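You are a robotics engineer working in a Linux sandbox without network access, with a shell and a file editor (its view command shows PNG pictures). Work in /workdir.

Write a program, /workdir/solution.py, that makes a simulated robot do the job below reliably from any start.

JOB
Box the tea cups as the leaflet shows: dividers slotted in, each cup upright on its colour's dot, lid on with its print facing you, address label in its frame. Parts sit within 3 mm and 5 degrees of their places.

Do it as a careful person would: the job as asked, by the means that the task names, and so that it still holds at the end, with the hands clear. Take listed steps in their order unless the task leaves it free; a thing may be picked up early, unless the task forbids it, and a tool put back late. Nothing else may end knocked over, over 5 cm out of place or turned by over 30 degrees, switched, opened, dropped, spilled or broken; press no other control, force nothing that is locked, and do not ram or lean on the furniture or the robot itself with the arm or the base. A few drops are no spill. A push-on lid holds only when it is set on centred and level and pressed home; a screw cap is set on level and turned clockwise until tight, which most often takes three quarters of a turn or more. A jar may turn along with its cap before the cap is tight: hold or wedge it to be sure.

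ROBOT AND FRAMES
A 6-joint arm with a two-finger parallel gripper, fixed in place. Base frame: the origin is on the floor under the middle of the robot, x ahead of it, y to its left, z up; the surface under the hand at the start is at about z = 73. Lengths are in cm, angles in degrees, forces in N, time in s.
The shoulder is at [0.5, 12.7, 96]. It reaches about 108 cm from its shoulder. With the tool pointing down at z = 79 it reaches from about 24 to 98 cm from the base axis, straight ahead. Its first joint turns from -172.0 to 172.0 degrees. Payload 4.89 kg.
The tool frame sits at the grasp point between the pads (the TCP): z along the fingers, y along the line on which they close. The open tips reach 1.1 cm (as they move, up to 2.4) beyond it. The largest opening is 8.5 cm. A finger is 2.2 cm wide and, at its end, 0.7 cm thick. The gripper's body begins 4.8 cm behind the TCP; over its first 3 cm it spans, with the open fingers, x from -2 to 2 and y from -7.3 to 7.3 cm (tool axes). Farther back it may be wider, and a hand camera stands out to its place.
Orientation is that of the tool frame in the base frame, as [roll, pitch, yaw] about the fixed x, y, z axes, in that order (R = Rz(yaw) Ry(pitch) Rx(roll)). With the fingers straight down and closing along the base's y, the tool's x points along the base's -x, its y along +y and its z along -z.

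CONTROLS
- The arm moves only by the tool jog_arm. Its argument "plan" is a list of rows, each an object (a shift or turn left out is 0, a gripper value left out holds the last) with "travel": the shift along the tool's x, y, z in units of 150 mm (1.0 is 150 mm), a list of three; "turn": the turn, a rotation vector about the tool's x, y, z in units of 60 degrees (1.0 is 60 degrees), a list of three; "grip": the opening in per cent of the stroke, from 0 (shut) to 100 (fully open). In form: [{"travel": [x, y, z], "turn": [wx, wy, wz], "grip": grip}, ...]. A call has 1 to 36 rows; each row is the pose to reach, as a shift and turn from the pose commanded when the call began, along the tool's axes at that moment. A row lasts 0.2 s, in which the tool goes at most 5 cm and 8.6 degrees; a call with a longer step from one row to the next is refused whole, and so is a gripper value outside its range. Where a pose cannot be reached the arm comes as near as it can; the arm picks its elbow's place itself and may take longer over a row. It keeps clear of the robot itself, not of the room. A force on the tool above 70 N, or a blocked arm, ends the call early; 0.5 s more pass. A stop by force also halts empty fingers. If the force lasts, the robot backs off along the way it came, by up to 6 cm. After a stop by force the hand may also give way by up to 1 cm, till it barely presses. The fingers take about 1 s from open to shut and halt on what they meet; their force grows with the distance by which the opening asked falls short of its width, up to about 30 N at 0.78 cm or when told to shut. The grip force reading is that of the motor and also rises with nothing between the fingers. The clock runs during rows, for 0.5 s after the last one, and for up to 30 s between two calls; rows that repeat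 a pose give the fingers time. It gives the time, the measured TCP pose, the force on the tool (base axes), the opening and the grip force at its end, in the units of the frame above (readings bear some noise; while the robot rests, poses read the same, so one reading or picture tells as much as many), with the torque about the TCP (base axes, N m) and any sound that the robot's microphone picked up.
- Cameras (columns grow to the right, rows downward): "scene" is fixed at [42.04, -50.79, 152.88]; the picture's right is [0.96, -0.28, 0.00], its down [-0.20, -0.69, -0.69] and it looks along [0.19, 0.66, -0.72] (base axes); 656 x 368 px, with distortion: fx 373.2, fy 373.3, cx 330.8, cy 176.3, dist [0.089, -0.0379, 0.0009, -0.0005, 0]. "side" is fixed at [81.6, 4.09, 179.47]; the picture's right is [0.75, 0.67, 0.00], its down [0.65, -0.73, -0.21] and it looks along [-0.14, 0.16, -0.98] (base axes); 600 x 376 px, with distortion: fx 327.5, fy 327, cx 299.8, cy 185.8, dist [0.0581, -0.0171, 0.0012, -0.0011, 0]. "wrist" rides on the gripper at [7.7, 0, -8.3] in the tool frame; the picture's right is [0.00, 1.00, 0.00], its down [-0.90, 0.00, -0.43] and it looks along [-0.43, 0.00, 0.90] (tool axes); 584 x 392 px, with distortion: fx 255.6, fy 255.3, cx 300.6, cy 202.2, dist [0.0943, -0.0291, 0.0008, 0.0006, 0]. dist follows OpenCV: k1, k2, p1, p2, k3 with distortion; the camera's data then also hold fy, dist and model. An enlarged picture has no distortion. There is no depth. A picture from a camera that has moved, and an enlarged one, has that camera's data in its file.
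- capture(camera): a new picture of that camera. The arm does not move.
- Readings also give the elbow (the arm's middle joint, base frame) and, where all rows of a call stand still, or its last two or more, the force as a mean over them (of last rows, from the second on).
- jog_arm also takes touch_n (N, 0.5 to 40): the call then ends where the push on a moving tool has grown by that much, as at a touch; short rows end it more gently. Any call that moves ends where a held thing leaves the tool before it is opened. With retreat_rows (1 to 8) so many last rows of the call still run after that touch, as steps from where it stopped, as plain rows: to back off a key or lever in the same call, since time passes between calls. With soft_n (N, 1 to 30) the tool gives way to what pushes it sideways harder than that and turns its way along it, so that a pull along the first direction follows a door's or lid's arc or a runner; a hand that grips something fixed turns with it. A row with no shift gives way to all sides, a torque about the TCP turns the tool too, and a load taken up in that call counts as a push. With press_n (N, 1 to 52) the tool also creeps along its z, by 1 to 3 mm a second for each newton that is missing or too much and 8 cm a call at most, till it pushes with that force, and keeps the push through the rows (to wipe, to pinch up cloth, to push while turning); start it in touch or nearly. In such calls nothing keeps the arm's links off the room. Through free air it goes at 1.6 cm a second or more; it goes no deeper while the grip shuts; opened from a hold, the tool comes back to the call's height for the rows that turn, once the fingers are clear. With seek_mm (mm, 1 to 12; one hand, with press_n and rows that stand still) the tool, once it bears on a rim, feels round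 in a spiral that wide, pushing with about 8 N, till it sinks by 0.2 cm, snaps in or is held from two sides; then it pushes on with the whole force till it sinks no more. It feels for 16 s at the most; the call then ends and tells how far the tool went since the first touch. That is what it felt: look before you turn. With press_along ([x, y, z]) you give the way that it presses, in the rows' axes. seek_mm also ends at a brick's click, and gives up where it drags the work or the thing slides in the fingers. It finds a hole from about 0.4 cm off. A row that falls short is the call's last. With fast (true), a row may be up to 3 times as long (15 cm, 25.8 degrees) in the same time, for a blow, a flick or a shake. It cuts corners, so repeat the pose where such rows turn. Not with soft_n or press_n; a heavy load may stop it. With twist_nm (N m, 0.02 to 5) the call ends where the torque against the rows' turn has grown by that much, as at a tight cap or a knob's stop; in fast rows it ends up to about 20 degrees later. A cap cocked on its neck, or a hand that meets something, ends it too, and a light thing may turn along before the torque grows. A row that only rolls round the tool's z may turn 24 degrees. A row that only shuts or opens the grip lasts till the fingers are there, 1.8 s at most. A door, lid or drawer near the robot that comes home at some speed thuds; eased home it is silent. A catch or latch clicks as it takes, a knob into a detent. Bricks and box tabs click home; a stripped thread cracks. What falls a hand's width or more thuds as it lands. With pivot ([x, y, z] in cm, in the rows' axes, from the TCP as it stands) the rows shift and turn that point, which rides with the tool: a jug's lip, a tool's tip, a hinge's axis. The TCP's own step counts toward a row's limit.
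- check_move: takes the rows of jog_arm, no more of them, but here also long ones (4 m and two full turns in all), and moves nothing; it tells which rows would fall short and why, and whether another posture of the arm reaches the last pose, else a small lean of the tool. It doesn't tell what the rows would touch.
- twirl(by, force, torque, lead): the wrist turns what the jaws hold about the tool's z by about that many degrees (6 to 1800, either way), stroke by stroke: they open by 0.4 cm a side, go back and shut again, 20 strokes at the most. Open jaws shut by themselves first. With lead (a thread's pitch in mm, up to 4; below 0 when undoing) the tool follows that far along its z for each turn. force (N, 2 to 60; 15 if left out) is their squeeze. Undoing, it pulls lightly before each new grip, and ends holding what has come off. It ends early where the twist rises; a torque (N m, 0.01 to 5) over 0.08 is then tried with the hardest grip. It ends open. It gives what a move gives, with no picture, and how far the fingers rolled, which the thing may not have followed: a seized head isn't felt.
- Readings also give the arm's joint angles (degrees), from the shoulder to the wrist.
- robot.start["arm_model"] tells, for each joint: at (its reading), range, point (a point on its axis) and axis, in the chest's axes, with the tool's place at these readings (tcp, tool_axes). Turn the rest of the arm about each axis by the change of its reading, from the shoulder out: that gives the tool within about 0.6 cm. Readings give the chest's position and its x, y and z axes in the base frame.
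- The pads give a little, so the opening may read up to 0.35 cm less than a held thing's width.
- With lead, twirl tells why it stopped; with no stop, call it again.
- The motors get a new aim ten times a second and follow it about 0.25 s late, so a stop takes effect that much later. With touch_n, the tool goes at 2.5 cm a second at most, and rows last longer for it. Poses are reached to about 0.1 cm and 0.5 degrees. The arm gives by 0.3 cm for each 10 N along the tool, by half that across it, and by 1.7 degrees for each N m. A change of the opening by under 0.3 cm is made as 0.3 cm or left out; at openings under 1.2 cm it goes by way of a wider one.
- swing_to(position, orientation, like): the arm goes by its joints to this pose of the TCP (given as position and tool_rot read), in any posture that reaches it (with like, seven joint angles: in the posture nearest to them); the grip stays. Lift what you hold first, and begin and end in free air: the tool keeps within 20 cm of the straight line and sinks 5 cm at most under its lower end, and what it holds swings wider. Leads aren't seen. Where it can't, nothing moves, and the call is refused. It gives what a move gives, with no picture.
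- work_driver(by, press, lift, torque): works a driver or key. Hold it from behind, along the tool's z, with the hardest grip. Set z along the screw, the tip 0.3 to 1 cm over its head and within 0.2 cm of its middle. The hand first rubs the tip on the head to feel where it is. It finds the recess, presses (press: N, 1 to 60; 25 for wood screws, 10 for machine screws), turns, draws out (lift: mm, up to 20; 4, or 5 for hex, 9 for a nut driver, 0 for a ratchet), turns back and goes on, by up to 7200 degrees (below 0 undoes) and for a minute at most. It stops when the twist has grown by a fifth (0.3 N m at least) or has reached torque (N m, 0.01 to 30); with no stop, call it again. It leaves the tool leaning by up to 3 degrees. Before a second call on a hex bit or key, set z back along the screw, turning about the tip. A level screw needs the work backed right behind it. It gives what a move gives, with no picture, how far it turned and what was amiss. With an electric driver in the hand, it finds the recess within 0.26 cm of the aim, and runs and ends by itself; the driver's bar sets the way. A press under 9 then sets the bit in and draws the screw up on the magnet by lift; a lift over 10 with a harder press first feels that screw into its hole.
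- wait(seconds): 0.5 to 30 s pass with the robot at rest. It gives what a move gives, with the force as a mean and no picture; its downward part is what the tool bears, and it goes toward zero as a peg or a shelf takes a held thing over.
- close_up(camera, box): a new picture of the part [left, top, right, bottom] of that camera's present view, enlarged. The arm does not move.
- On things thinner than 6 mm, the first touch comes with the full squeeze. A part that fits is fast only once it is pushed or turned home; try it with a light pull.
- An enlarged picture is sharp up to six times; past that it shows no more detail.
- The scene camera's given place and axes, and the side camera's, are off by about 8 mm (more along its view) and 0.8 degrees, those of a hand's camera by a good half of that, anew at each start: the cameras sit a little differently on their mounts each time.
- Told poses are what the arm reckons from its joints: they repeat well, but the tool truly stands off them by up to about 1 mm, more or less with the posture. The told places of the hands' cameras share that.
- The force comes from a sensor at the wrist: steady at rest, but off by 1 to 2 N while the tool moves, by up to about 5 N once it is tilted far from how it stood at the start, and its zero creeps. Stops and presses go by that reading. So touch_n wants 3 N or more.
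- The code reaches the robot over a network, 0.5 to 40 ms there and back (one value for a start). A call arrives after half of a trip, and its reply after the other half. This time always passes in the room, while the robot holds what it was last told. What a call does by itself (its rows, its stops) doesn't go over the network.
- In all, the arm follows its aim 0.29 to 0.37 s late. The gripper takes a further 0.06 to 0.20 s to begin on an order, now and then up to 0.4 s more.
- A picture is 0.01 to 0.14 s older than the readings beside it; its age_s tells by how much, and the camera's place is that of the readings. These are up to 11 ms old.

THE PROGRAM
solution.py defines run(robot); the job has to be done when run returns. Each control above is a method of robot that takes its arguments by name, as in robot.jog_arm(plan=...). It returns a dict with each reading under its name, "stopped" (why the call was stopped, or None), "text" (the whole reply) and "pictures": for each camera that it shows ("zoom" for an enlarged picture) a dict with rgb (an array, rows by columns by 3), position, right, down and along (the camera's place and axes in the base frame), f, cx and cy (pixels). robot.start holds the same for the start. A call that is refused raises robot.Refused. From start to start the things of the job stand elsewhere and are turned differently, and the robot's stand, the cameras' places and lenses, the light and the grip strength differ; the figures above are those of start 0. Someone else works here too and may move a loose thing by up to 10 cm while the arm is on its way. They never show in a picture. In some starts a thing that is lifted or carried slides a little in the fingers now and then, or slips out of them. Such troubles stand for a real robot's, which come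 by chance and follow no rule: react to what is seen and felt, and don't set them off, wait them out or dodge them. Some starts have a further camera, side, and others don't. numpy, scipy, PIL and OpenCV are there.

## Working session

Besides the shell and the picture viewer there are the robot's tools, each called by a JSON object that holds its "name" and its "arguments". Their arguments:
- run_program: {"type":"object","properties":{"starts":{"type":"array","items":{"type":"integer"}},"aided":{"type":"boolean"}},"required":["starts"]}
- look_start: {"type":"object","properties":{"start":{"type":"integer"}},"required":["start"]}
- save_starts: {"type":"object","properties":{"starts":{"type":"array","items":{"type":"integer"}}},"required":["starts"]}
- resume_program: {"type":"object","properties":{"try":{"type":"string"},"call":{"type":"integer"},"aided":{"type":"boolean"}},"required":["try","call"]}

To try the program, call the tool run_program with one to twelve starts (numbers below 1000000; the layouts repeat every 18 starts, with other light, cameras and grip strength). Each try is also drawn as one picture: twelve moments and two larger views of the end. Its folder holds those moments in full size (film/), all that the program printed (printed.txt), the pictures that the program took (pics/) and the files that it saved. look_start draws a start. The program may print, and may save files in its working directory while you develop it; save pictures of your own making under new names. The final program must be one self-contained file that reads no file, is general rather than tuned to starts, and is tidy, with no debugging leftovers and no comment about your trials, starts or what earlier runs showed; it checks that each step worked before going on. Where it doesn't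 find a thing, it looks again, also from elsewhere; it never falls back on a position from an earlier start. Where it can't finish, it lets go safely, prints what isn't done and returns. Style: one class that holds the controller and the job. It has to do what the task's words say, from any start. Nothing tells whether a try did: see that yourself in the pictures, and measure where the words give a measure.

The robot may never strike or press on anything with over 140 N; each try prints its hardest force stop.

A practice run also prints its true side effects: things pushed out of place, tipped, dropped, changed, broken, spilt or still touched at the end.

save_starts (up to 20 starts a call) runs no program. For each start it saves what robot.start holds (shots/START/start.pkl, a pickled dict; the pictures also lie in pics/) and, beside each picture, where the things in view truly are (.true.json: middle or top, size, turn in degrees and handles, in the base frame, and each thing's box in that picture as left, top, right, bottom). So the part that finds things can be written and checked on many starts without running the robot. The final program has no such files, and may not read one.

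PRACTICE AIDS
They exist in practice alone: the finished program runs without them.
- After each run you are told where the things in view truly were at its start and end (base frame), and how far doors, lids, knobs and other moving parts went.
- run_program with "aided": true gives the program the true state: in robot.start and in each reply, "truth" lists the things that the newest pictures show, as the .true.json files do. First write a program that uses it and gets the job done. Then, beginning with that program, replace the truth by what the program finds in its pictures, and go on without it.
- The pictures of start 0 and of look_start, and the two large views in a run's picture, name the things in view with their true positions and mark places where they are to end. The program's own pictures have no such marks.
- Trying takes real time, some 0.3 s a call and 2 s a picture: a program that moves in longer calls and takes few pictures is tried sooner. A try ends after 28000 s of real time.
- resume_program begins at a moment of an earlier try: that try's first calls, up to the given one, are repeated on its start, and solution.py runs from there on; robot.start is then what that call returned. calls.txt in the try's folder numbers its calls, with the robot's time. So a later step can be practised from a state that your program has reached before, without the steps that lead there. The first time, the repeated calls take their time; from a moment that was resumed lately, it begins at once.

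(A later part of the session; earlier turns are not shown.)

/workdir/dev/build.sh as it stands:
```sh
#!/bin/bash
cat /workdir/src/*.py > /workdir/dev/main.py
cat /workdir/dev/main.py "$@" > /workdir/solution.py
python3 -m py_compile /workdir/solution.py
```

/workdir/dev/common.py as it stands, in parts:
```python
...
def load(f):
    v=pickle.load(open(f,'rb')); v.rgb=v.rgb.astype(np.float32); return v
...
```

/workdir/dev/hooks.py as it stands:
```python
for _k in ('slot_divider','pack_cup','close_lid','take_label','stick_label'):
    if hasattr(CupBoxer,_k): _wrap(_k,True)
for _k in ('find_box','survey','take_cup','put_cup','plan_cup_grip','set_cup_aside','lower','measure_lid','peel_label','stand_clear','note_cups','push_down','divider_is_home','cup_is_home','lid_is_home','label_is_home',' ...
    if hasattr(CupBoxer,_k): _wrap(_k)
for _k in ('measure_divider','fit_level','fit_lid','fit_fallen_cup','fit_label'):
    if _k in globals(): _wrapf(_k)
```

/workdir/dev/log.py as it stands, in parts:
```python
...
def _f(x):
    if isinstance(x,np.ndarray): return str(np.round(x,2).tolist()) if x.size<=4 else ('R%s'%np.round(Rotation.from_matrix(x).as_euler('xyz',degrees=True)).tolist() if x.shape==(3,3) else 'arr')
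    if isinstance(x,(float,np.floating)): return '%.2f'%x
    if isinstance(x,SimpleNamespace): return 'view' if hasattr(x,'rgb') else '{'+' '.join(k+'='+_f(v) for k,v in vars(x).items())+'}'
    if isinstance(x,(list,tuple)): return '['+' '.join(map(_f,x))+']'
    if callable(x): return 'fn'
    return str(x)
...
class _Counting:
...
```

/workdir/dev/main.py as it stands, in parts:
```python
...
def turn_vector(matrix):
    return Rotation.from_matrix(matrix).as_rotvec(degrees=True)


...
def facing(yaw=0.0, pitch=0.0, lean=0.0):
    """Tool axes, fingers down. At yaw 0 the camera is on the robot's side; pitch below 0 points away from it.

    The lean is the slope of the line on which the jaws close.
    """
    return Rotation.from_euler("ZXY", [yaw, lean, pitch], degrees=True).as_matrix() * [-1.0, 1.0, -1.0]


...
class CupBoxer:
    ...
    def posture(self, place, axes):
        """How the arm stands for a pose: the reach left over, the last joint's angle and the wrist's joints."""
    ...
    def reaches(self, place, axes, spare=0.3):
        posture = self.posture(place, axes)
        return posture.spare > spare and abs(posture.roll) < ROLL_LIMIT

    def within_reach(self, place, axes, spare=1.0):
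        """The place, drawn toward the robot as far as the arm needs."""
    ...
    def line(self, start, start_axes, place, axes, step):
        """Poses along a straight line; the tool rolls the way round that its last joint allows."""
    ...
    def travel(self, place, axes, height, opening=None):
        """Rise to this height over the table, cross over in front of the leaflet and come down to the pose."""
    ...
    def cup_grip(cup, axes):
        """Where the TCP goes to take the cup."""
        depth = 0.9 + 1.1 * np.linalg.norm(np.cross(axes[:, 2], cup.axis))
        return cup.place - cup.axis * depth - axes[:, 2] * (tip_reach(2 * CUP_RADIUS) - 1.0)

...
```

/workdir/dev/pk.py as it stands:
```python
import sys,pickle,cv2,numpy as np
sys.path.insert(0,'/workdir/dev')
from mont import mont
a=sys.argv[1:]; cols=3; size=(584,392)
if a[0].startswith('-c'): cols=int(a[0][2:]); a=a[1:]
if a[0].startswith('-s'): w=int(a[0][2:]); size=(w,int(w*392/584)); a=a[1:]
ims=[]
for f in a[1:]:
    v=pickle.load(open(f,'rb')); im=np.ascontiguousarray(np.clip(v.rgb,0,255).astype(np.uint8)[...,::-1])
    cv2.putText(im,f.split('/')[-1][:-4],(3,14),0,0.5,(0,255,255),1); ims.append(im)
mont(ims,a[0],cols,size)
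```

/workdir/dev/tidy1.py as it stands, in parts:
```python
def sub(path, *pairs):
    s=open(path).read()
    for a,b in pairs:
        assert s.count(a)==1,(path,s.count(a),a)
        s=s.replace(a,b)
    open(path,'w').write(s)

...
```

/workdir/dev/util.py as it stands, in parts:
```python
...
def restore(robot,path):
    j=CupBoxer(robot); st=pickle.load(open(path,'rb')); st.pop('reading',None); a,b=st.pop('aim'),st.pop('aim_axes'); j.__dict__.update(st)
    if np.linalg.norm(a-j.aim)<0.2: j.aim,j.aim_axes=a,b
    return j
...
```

View /workdir/v/m.png

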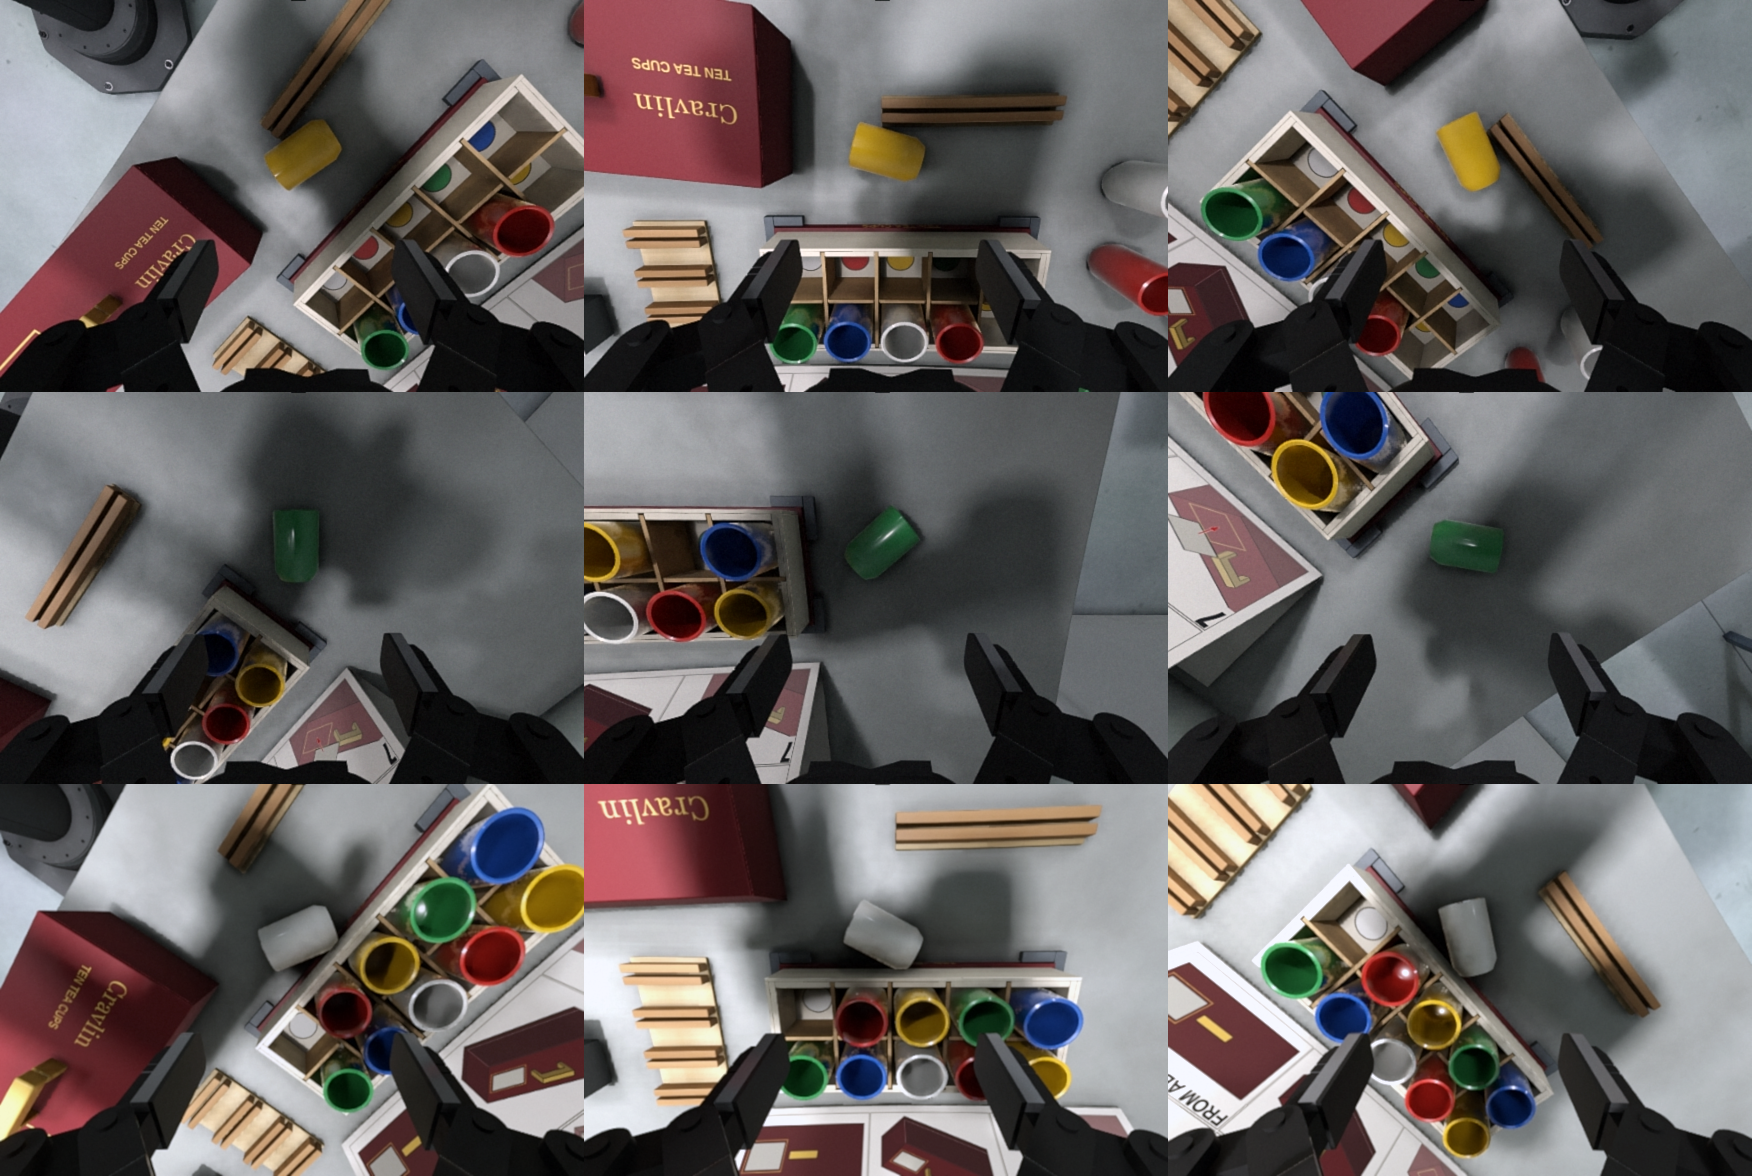

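```bash
cd /workdir && cat > dev/c1.py <<'E'
def run(robot):
    j=restore(_Counting(robot,388),sorted(__import__('glob').glob('/workdir/runs/074_start216/state367.pkl'))[0])
    cup=SimpleNamespace(place=np.array([67.95,34.94,75.21]),axis=np.array([-0.65,0.76,0.0])/np.hypot(.65,.76))
    import time
    for pitch in (-65,-55,-45,-35,0):
        axes=facing(130.5,pitch)
        print(pitch,np.round(axes[:,2],2))
    for yaw,pitch in ((130.5,65),(-49.5,-65),(-49.5,-55),(-49.5,-45),(-49.5,0)):
        axes=facing(yaw,pitch); place=j.cup_grip(cup,axes)
        rows=[{"travel":(j.aim_axes.T@(p-j.aim)/15).tolist(),"turn":(turn_vector(j.aim_axes.T@axes)/60).tolist()} for p in (place+Z*12,place)]
        t=time.time(); r=robot.check_move(plan=rows)
        print(yaw,pitch,_f(axes),j.posture(place,axes).roll,{k:v for k,v in r.items() if k!='pictures'},time.time()-t)
E
dev/build.sh dev/log.py dev/util.py dev/c1.py; ls runs/074_start216/state*; cat runs/074_start216/calls.txt | sed -n 385,392p
```

```text
runs/074_start216/state107.pkl
runs/074_start216/state125.pkl
runs/074_start216/state158.pkl
runs/074_start216/state175.pkl
runs/074_start216/state189.pkl
runs/074_start216/state202.pkl
runs/074_start216/state216.pkl
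runs/074_start216/state230.pkl
runs/074_start216/state243.pkl
runs/074_start216/state272.pkl
runs/074_start216/state286.pkl
runs/074_start216/state299.pkl
runs/074_start216/state328.pkl
runs/074_start216/state342.pkl
runs/074_start216/state36.pkl
runs/074_start216/state367.pkl
runs/074_start216/state423.pkl
runs/074_start216/state450.pkl
runs/074_start216/state491.pkl
runs/074_start216/state50.pkl
runs/074_start216/state81.pkl
385 846.4 s jog_arm
386 846.4 s capture
387 849.1 s jog_arm
388 849.1 s capture
389 852.8 s jog_arm
390 853.9 s jog_arm
391 858.8 s jog_arm
392 860.4 s jog_arm
```

{"name": "resume_program", "arguments": {"try": "074_start216", "call": 388}}

```text
start 216: the program ran to its end; ended at 849 s after 5 calls; force stops 0; side effects: none; picture: runs/075_start216/film.png
truly, at the start (base frame, cm): long divider middle [55.0, 18.0, 75.5], turned -90.0 degrees; short divider middle [67.5, -12.0, 75.5], turned -90.0 degrees; short divider middle [72.0, -12.0, 75.5], turned -90.0 degrees; short divider middle [76.5, -12.0, 75.5], turned -90.0 degrees; short divider middle [81.0, -12.0, 75.5], turned -90.0 degrees; blue tea cup middle [61.6, 8.8, 76.1], turned 17.0 degrees; green tea cup middle [62.6, 32.5, 76.1], turned -168.0 degrees; yellow tea cup middle [60.2, 24.6, 76.1], turned 45.0 degrees; red tea cup middle [54.4, 36.4, 76.1], turned -79.0 degrees; white tea cup middle [67.7, 50.1, 76.1], turned 64.0 degrees; yellow tea cup middle [71.0, 30.6, 76.1], turned 104.0 degrees; red tea cup middle [48.1, 27.6, 76.1], turned -131.0 degrees; white tea cup middle [88.9, 45.8, 76.1], turned -142.0 degrees; blue tea cup middle [59.2, 45.9, 76.1], turned 154.0 degrees; green tea cup middle [80.8, 34.0, 76.1], turned -167.0 degrees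; gift box lid middle [55.2, -13.0, 77.8], turned -84.0 degrees
truly, at the end (base frame, cm): long divider middle [72.5, 12.0, 76.2], turned -90.0 degrees; short divider middle [72.4, 19.4, 76.2], turned 0.0 degrees; short divider middle [72.5, 14.5, 76.2], turned 1.0 degrees; short divider middle [72.5, 9.6, 76.2], turned 0.0 degrees; short divider middle [72.5, 4.7, 76.2], turned 0.0 degrees; blue tea cup middle [74.9, 7.2, 77.3], turned -3.0 degrees; green tea cup middle [74.9, 2.3, 77.3], turned -168.0 degrees; yellow tea cup middle [74.8, 21.9, 77.3], turned 45.0 degrees; red tea cup middle [70.0, 7.1, 77.3], turned -79.0 degrees; white tea cup middle [74.9, 12.1, 77.3], turned 63.0 degrees; yellow tea cup middle [70.0, 12.1, 77.3], turned 124.0 degrees; red tea cup middle [74.9, 17.0, 77.3], turned -131.0 degrees; white tea cup middle [69.9, 2.3, 77.3], turned -134.0 degrees; blue tea cup middle [70.0, 21.9, 77.3], turned 154.0 degrees; green tea cup middle [70.0, 32.6, 75.0], turned -140.0 degrees; gift box lid middle [55.2, -13.0, 77.8], turned -84.0 degrees
-65 [-0.59  0.69 -0.42]
-55 [-0.53  0.62 -0.57]
-45 [-0.46  0.54 -0.71]
-35 [-0.37  0.44 -0.82]
0 [-0. -0. -1.]
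130.5 65 R[180.0, -65.0, -50.0] -100.45537378312315 {'stopped': None, 'text': "would fall short: row 1, 2 (row 1: the arm would meet the robot's body; short by 0.4 cm and 7.0 degrees; no clear posture reaches the last pose from here; it does with the tool turned by [4.0, -5.0, 14.0] degrees about the base axes)", 'would fall short': "row 1, 2 (row 1: the arm would meet the robot's body; short by 0.4 cm and 7.0 degrees; no clear posture reaches the last pose from here; it does with the tool turned by [4.0, -5.0, 14.0] degrees about the base axes)"} 0.0871269702911377
-49.5 -65 R[180.0, 65.0, 130.0] 79.54462621687685 {'stopped': None, 'text': "would fall short: row 1, 2 (row 1: the arm would meet the robot's body; short by 0.6 cm and 14.0 degrees; no clear posture reaches the last pose from here; it does with the tool turned by [-4.0, 5.0, -14.0] degrees about the base axes)", 'would fall short': "row 1, 2 (row 1: the arm would meet the robot's body; short by 0.6 cm and 14.0 degrees; no clear posture reaches the last pose from here; it does with the tool turned by [-4.0, 5.0, -14.0] degrees about the base axes)"} 0.08747744560241699
-49.5 -55 R[180.0, 55.0, 131.0] 78.87834230145154 {'stopped': None, 'text': 'every row is in reach', 'every row is in reach': ''} 0.05797934532165527
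-49.5 -45 R[-180.0, 45.0, 130.0] 77.49584411557422 {'stopped': None, 'text': 'every row is in reach', 'every row is in reach': ''} 0.06125068664550781
-49.5 0 R[-180.0, 0.0, 130.0] 66.53754391989324 {'stopped': None, 'text': 'every row is in reach', 'every row is in reach': ''} 0.059914588928222656
```

```bash
cd /workdir && cat > dev/c1.py <<'E'
def run(robot):
    j=restore(_Counting(robot,388),'/workdir/runs/074_start216/state367.pkl')
    out=[]
    for P in ([68,35,76],[50,10,76],[70,-30,76],[88,10,76],[48,-35,76]):
        P=np.array(P,float)
        j.travel(j.within_reach(P+Z*22,facing()),facing(),25)
        for yaw in range(-180,180,20):
            for pitch in (-65,-55,-45,-30,30,45,55,65):
                axes=facing(yaw,pitch)
                if not j.reaches(P,axes): continue
                poses=j.line(j.aim,j.aim_axes,P,axes,3)
                poses=poses[len(poses)//2::len(poses)]+poses[-1:]
                rows=[{"travel":(j.aim_axes.T@(p-j.aim)/15).tolist(),"turn":(turn_vector(j.aim_axes.T@a)/60).tolist()} for p,a in poses]
                r=robot.check_move(plan=rows)
                out.append((P,yaw,pitch,axes,j.posture(P,axes),r['text']))
    pickle.dump(out,open('map.pkl','wb')); print(len(out),vars(j.arm))
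E
dev/build.sh dev/log.py dev/util.py dev/c1.py
```

```text
(no output)
```

{"name": "resume_program", "arguments": {"try": "074_start216", "call": 388}}

```text
start 216: the program ran to its end; ended at 874 s after 587 calls; force stops 0; side effects: none; picture: runs/076_start216/film.png
truly, at the start (base frame, cm): long divider middle [55.0, 18.0, 75.5], turned -90.0 degrees; short divider middle [67.5, -12.0, 75.5], turned -90.0 degrees; short divider middle [72.0, -12.0, 75.5], turned -90.0 degrees; short divider middle [76.5, -12.0, 75.5], turned -90.0 degrees; short divider middle [81.0, -12.0, 75.5], turned -90.0 degrees; blue tea cup middle [61.6, 8.8, 76.1], turned 17.0 degrees; green tea cup middle [62.6, 32.5, 76.1], turned -168.0 degrees; yellow tea cup middle [60.2, 24.6, 76.1], turned 45.0 degrees; red tea cup middle [54.4, 36.4, 76.1], turned -79.0 degrees; white tea cup middle [67.7, 50.1, 76.1], turned 64.0 degrees; yellow tea cup middle [71.0, 30.6, 76.1], turned 104.0 degrees; red tea cup middle [48.1, 27.6, 76.1], turned -131.0 degrees; white tea cup middle [88.9, 45.8, 76.1], turned -142.0 degrees; blue tea cup middle [59.2, 45.9, 76.1], turned 154.0 degrees; green tea cup middle [80.8, 34.0, 76.1], turned -167.0 degrees; gift box lid middle [55.2, -13.0, 77.8], turned -84.0 degrees
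truly, at the end (base frame, cm): long divider middle [72.5, 12.0, 76.2], turned -90.0 degrees; short divider middle [72.4, 19.4, 76.2], turned 0.0 degrees; short divider middle [72.5, 14.5, 76.2], turned 1.0 degrees; short divider middle [72.5, 9.6, 76.2], turned 0.0 degrees; short divider middle [72.5, 4.7, 76.2], turned 0.0 degrees; blue tea cup middle [74.9, 7.2, 77.3], turned -3.0 degrees; green tea cup middle [74.9, 2.3, 77.3], turned -168.0 degrees; yellow tea cup middle [74.8, 21.9, 77.3], turned 45.0 degrees; red tea cup middle [70.0, 7.1, 77.3], turned -79.0 degrees; white tea cup middle [74.9, 12.1, 77.3], turned 63.0 degrees; yellow tea cup middle [70.0, 12.1, 77.3], turned 124.0 degrees; red tea cup middle [74.9, 17.0, 77.3], turned -131.0 degrees; white tea cup middle [69.9, 2.3, 77.3], turned -134.0 degrees; blue tea cup middle [70.0, 21.9, 77.3], turned 154.0 degrees; green tea cup middle [70.0, 32.6, 75.0], turned -140.0 degrees; gift box lid middle [55.2, -13.0, 77.8], turned -84.0 degrees
582 {'shoulder': array([6.0e+00, 2.0e-02, 9.6e+01]), 'length': np.float64(81.69642417545559), 'offset': np.float64(13.402123999999995), 'link': np.float64(9.993407336256064), 'tool': np.float64(24.198052047627275)}
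```

```bash
cd /workdir && python3 - <<'E'
import pickle,numpy as np,collections,re
o=pickle.load(open('runs/076_start216/map.pkl','rb'))
c=collections.Counter()
for P,yaw,pitch,axes,po,t in o:
    why=re.sub(r'[-\d.]+','#',t)[:70]; c[why]+=1
print(c)
rows=[]
for P,yaw,pitch,axes,po,t in o:
    w,b,m,f=po.joints; side=(b-f)/np.linalg.norm(b-f)
    rows.append((axes[:,2]@side,P[0],P[1],yaw,pitch,po.roll,po.spare,t[:110]))
for r in sorted(rows):
    if r[0]<-0.72 or 'short' in r[-1]: print('%.2f (%d,%d) yaw %d pitch %d roll %.0f spare %.0f'%r[:-1],r[-1][18:] if 'short' in r[-1] else 'ok')
E
```

```text
Counter({'every row is in reach': 541, "would fall short: row # (row #: the arm would meet the robot's body; s": 25, 'would fall short: row # (row #: joint # at its end (# is at the should': 16})
-0.91 (48,-35) yaw -120 pitch -65 roll 88 spare 37 row 2 (row 2: the arm would meet the robot's body; short by 2.7 cm and 17.0 degrees; another
-0.91 (48,-35) yaw 60 pitch 65 roll -92 spare 37 row 2 (row 2: the arm would meet the robot's body; short by 1.4 cm and 6.0 degrees; no clear
-0.91 (88,10) yaw 100 pitch 65 roll -83 spare 8 ok
-0.91 (88,10) yaw -80 pitch -65 roll 97 spare 8 row 2 (row 2: the arm would meet the robot's body; short by 2.1 cm and 10.0 degrees; no clea
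-0.90 (68,35) yaw -60 pitch -65 roll 104 spare 18 ok
-0.90 (68,35) yaw 120 pitch 65 roll -76 spare 18 ok
-0.90 (50,10) yaw 120 pitch 65 roll -105 spare 47 row 2 (row 2: the arm would meet the robot's body; short by 1.5 cm and 9.0 degrees; no clear
-0.90 (50,10) yaw -60 pitch -65 roll 75 spare 47 row 2 (row 2: the arm would meet the robot's body; short by 1.7 cm and 7.0 degrees; no clear
-0.90 (70,-30) yaw -100 pitch -65 roll 71 spare 23 row 2 (row 2: the arm would meet the robot's body; short by 2.1 cm and 11.0 degrees; no clea
-0.90 (70,-30) yaw 80 pitch 65 roll -109 spare 23 row 2 (row 2: the arm would meet the robot's body; short by 2.1 cm and 10.0 degrees; no clea
-0.89 (70,-30) yaw -120 pitch -65 roll 116 spare 16 ok
-0.89 (70,-30) yaw 60 pitch 65 roll -64 spare 16 ok
-0.88 (50,10) yaw -80 pitch -65 roll 119 spare 41 ok
-0.88 (50,10) yaw 100 pitch 65 roll -61 spare 41 ok
-0.88 (68,35) yaw -40 pitch -65 roll 59 spare 23 row 2 (row 2: the arm would meet the robot's body; short by 1.4 cm and 5.0 degrees; no clear
-0.88 (68,35) yaw 140 pitch 65 roll -121 spare 23 row 2 (row 2: the arm would meet the robot's body; short by 2.1 cm and 15.0 degrees; no clea
-0.86 (88,10) yaw 120 pitch 65 roll -127 spare 13 row 2 (row 2: the arm would meet the robot's body; short by 2.1 cm and 13.0 degrees; no clea
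-0.86 (88,10) yaw -60 pitch -65 roll 53 spare 13 row 2 (row 2: the arm would meet the robot's body; short by 1.0 cm and 4.0 degrees; no clear
-0.86 (48,-35) yaw 40 pitch 65 roll -52 spare 29 ok
-0.86 (48,-35) yaw -140 pitch -65 roll 128 spare 29 ok
-0.84 (48,-35) yaw -100 pitch -65 roll 45 spare 40 ok
-0.84 (48,-35) yaw 80 pitch 65 roll -135 spare 40 ok
-0.82 (68,35) yaw 100 pitch 65 roll -43 spare 9 ok
-0.82 (68,35) yaw -80 pitch -65 roll 137 spare 9 ok
-0.82 (88,10) yaw -80 pitch -55 roll 92 spare 9 ok
-0.82 (88,10) yaw 100 pitch 55 roll -88 spare 9 ok
-0.82 (48,-35) yaw 60 pitch 55 roll -95 spare 38 ok
-0.82 (48,-35) yaw -120 pitch -55 roll 85 spare 38 ok
-0.82 (68,35) yaw -60 pitch -55 roll 98 spare 19 ok
-0.82 (68,35) yaw 120 pitch 55 roll -82 spare 19 ok
-0.81 (50,10) yaw -60 pitch -55 roll 74 spare 49 ok
-0.81 (50,10) yaw 120 pitch 55 roll -106 spare 49 ok
-0.81 (70,-30) yaw -120 pitch -55 roll 107 spare 17 ok
-0.81 (70,-30) yaw 60 pitch 55 roll -73 spare 17 ok
-0.81 (70,-30) yaw -100 pitch -55 roll 73 spare 24 ok
-0.81 (70,-30) yaw 80 pitch 55 roll -107 spare 24 ok
-0.81 (50,10) yaw 100 pitch 55 roll -72 spare 43 ok
-0.81 (50,10) yaw -80 pitch -55 roll 108 spare 43 ok
-0.79 (70,-30) yaw -140 pitch -65 roll 143 spare 7 ok
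-0.79 (70,-30) yaw 40 pitch 65 roll -37 spare 7 ok
-0.79 (68,35) yaw 140 pitch 55 roll -117 spare 25 ok
-0.79 (68,35) yaw -40 pitch -55 roll 63 spare 25 ok
-0.79 (48,-35) yaw -140 pitch -55 roll 117 spare 31 ok
-0.79 (48,-35) yaw 40 pitch 55 roll -63 spare 31 ok
-0.79 (50,10) yaw -100 pitch -65 roll 144 spare 33 ok
-0.79 (50,10) yaw 80 pitch 65 roll -36 spare 33 ok
-0.78 (50,10) yaw 140 pitch 65 roll -144 spare 50 ok
-0.78 (50,10) yaw -40 pitch -65 roll 36 spare 50 ok
-0.78 (70,-30) yaw 100 pitch 65 roll -145 spare 26 ok
-0.78 (70,-30) yaw -80 pitch -65 roll 35 spare 26 ok
-0.77 (88,10) yaw -60 pitch -55 roll 58 spare 14 ok
-0.77 (88,10) yaw 120 pitch 55 roll -122 spare 14 ok
-0.77 (88,10) yaw -100 pitch -55 roll 123 spare 1 ok
-0.77 (88,10) yaw 80 pitch 55 roll -57 spare 1 ok
-0.75 (68,35) yaw -80 pitch -55 roll 127 spare 12 ok
-0.75 (68,35) yaw 100 pitch 55 roll -53 spare 12 ok
-0.74 (48,-35) yaw -160 pitch -65 roll 149 spare 21 ok
-0.74 (48,-35) yaw 20 pitch 65 roll -31 spare 21 ok
-0.74 (48,-35) yaw -100 pitch -55 roll 51 spare 42 ok
-0.74 (48,-35) yaw 80 pitch 55 roll -129 spare 42 ok
-0.72 (50,10) yaw -100 pitch -55 roll 133 spare 36 ok
-0.72 (50,10) yaw 80 pitch 55 roll -47 spare 36 ok
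-0.72 (70,-30) yaw -140 pitch -55 roll 133 spare 10 ok
-0.72 (70,-30) yaw 40 pitch 55 roll -47 spare 10 ok
-0.72 (68,35) yaw 160 pitch 65 roll -151 spare 27 ok
-0.72 (68,35) yaw -20 pitch -65 roll 29 spare 27 ok
-0.57 (48,-35) yaw -180 pitch -65 roll 161 spare 15 row 2 (row 2: joint 6 at its end (1 is at the shoulder); short by 0.9 cm and 26.0 degrees; a
-0.53 (48,-35) yaw -180 pitch -55 roll 154 spare 19 row 2 (row 2: joint 6 at its end (1 is at the shoulder); short by 1.2 cm and 34.0 degrees; a
-0.35 (68,35) yaw -180 pitch 55 roll -165 spare 33 row 2 (row 2: joint 6 at its end (1 is at the shoulder); short by 0.7 cm and 19.0 degrees; a
-0.35 (48,-35) yaw 160 pitch -55 roll 165 spare 15 row 2 (row 2: joint 6 at its end (1 is at the shoulder); short by 0.8 cm and 23.0 degrees; a
-0.31 (48,-35) yaw 160 pitch -45 roll 161 spare 19 row 2 (row 2: joint 6 at its end (1 is at the shoulder); short by 1.0 cm and 27.0 degrees; a
-0.29 (68,35) yaw -180 pitch 45 roll -162 spare 33 row 2 (row 2: joint 6 at its end (1 is at the shoulder); short by 0.8 cm and 21.0 degrees; a
-0.23 (48,-35) yaw 160 pitch -30 roll 155 spare 26 row 2 (row 2: joint 6 at its end (1 is at the shoulder); short by 1.2 cm and 32.0 degrees; a
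-0.19 (68,35) yaw -180 pitch 30 roll -160 spare 31 row 2 (row 2: joint 6 at its end (1 is at the shoulder); short by 0.9 cm and 23.0 degrees; a
0.14 (68,35) yaw -180 pitch -30 roll -166 spare 9 row 2 (row 2: joint 6 at its end (1 is at the shoulder); short by 0.7 cm and 20.0 degrees; a
0.15 (50,10) yaw 0 pitch -65 roll -4 spare 57 row 2 (row 2: the arm would meet the robot's body; short by 3.5 cm and 10.0 degrees; no clea
0.16 (48,-35) yaw 140 pitch 30 roll 164 spare 50 row 2 (row 2: joint 6 at its end (1 is at the shoulder); short by 0.7 cm and 18.0 degrees; a
0.17 (70,-30) yaw 160 pitch 30 roll 163 spare 33 row 2 (row 2: joint 6 at its end (1 is at the shoulder); short by 0.8 cm and 21.0 degrees; a
0.25 (48,-35) yaw 140 pitch 45 roll 165 spare 52 row 2 (row 2: joint 6 at its end (1 is at the shoulder); short by 0.7 cm and 18.0 degrees; a
0.26 (70,-30) yaw 160 pitch 45 roll 165 spare 36 row 2 (row 2: joint 6 at its end (1 is at the shoulder); short by 0.7 cm and 18.0 degrees; a
0.31 (48,-35) yaw 140 pitch 55 roll 167 spare 52 row 2 (row 2: the arm would meet the robot's body; short by 0.9 cm and 22.0 degrees; no clea
0.31 (48,-35) yaw -40 pitch -55 roll -13 spare 52 row 2 (row 2: the arm would meet the robot's body; short by 2.0 cm and 6.0 degrees; no clear
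0.31 (70,-30) yaw 160 pitch 55 roll 167 spare 36 row 2 (row 2: joint 6 at its end (1 is at the shoulder); short by 0.6 cm and 17.0 degrees; a
0.34 (48,-35) yaw 160 pitch 30 roll 141 spare 49 row 2 (row 2: joint 6 at its end (1 is at the shoulder); short by 1.5 cm and 40.0 degrees; a
0.37 (48,-35) yaw -40 pitch -65 roll -11 spare 50 row 2 (row 2: the arm would meet the robot's body; short by 3.9 cm and 14.0 degrees; no clea
0.53 (48,-35) yaw 160 pitch 45 roll 141 spare 52 row 2 (row 2: joint 6 at its end (1 is at the shoulder); short by 1.4 cm and 38.0 degrees; a
0.57 (50,10) yaw -160 pitch 55 roll 151 spare 62 row 2 (row 2: the arm would meet the robot's body; short by 2.4 cm and 19.0 degrees; no clea
0.57 (50,10) yaw 20 pitch -55 roll -29 spare 62 row 2 (row 2: the arm would meet the robot's body; short by 2.4 cm and 6.0 degrees; no clear
0.64 (48,-35) yaw 160 pitch 55 roll 144 spare 52 row 2 (row 2: the arm would meet the robot's body; short by 1.8 cm and 47.0 degrees; no clea
0.64 (48,-35) yaw -20 pitch -55 roll -36 spare 52 row 2 (row 2: the arm would meet the robot's body; short by 1.1 cm and 3.0 degrees; no clear
0.68 (50,10) yaw 20 pitch -65 roll -26 spare 59 row 2 (row 2: the arm would meet the robot's body; short by 4.6 cm and 15.0 degrees; another
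0.68 (50,10) yaw -160 pitch 65 roll 154 spare 59 row 2 (row 2: the arm would meet the robot's body; short by 4.2 cm and 34.0 degrees; another
0.74 (48,-35) yaw -20 pitch -65 roll -31 spare 50 row 2 (row 2: the arm would meet the robot's body; short by 3.1 cm and 10.0 degrees; no clea
0.74 (48,-35) yaw 160 pitch 65 roll 149 spare 50 row 2 (row 2: the arm would meet the robot's body; short by 2.6 cm and 65.0 degrees; no clea
0.89 (50,10) yaw -140 pitch 65 roll 117 spare 61 row 2 (row 2: the arm would meet the robot's body; short by 1.6 cm and 11.0 degrees; no clea
0.89 (50,10) yaw 40 pitch -65 roll -63 spare 61 row 2 (row 2: the arm would meet the robot's body; short by 2.3 cm and 8.0 degrees; no clear
```

```bash
cd /workdir && grep -n "def sub" -A12 dev/tidy1.py | head -30; cat dev/build.sh; python3 dev/pk.py -c2 -s876 v/m.png $(ls runs/074_start217/v*measure_fallen*.pkl | tail -3) $(ls runs/074_start216/v*measure_fallen*.pkl | tail -2|head -1)
```

```text
1:def sub(path, *pairs):
2-    s=open(path).read()
3-    for a,b in pairs:
4-        assert s.count(a)==1,(path,s.count(a),a)
5-        s=s.replace(a,b)
6-    open(path,'w').write(s)
7-
8-sub('src/00_head.py',
9-('''NUDGES = np.array([(0, 0, 0), (0, 1, 0), (0, -1, 0), (1, 0, 0), (-1, 0, 0), (0, 0, 1), (0, 0, -1), (1, 1, 0), (-1, -1, 0),
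10-                   (-1, 1, 0), (1, -1, 0), (0, 2, 0), (0, -2, 0), (2, 0, 0), (-2, 0, 0)]) * (0.12, 0.11, 0.5)
11-
12-''','''NUDGES = np.array([(0, 0, 0), (0, 1, 0), (0, -1, 0), (1, 0, 0), (-1, 0, 0), (0, 0, 1), (0, 0, -1),
13-                   (1, 1, 0), (-1, -1, 0), (-1, 1, 0), (1, -1, 0),
#!/bin/bash
cat /workdir/src/*.py > /workdir/dev/main.py
cat /workdir/dev/main.py "$@" > /workdir/solution.py
python3 -m py_compile /workdir/solution.py
```

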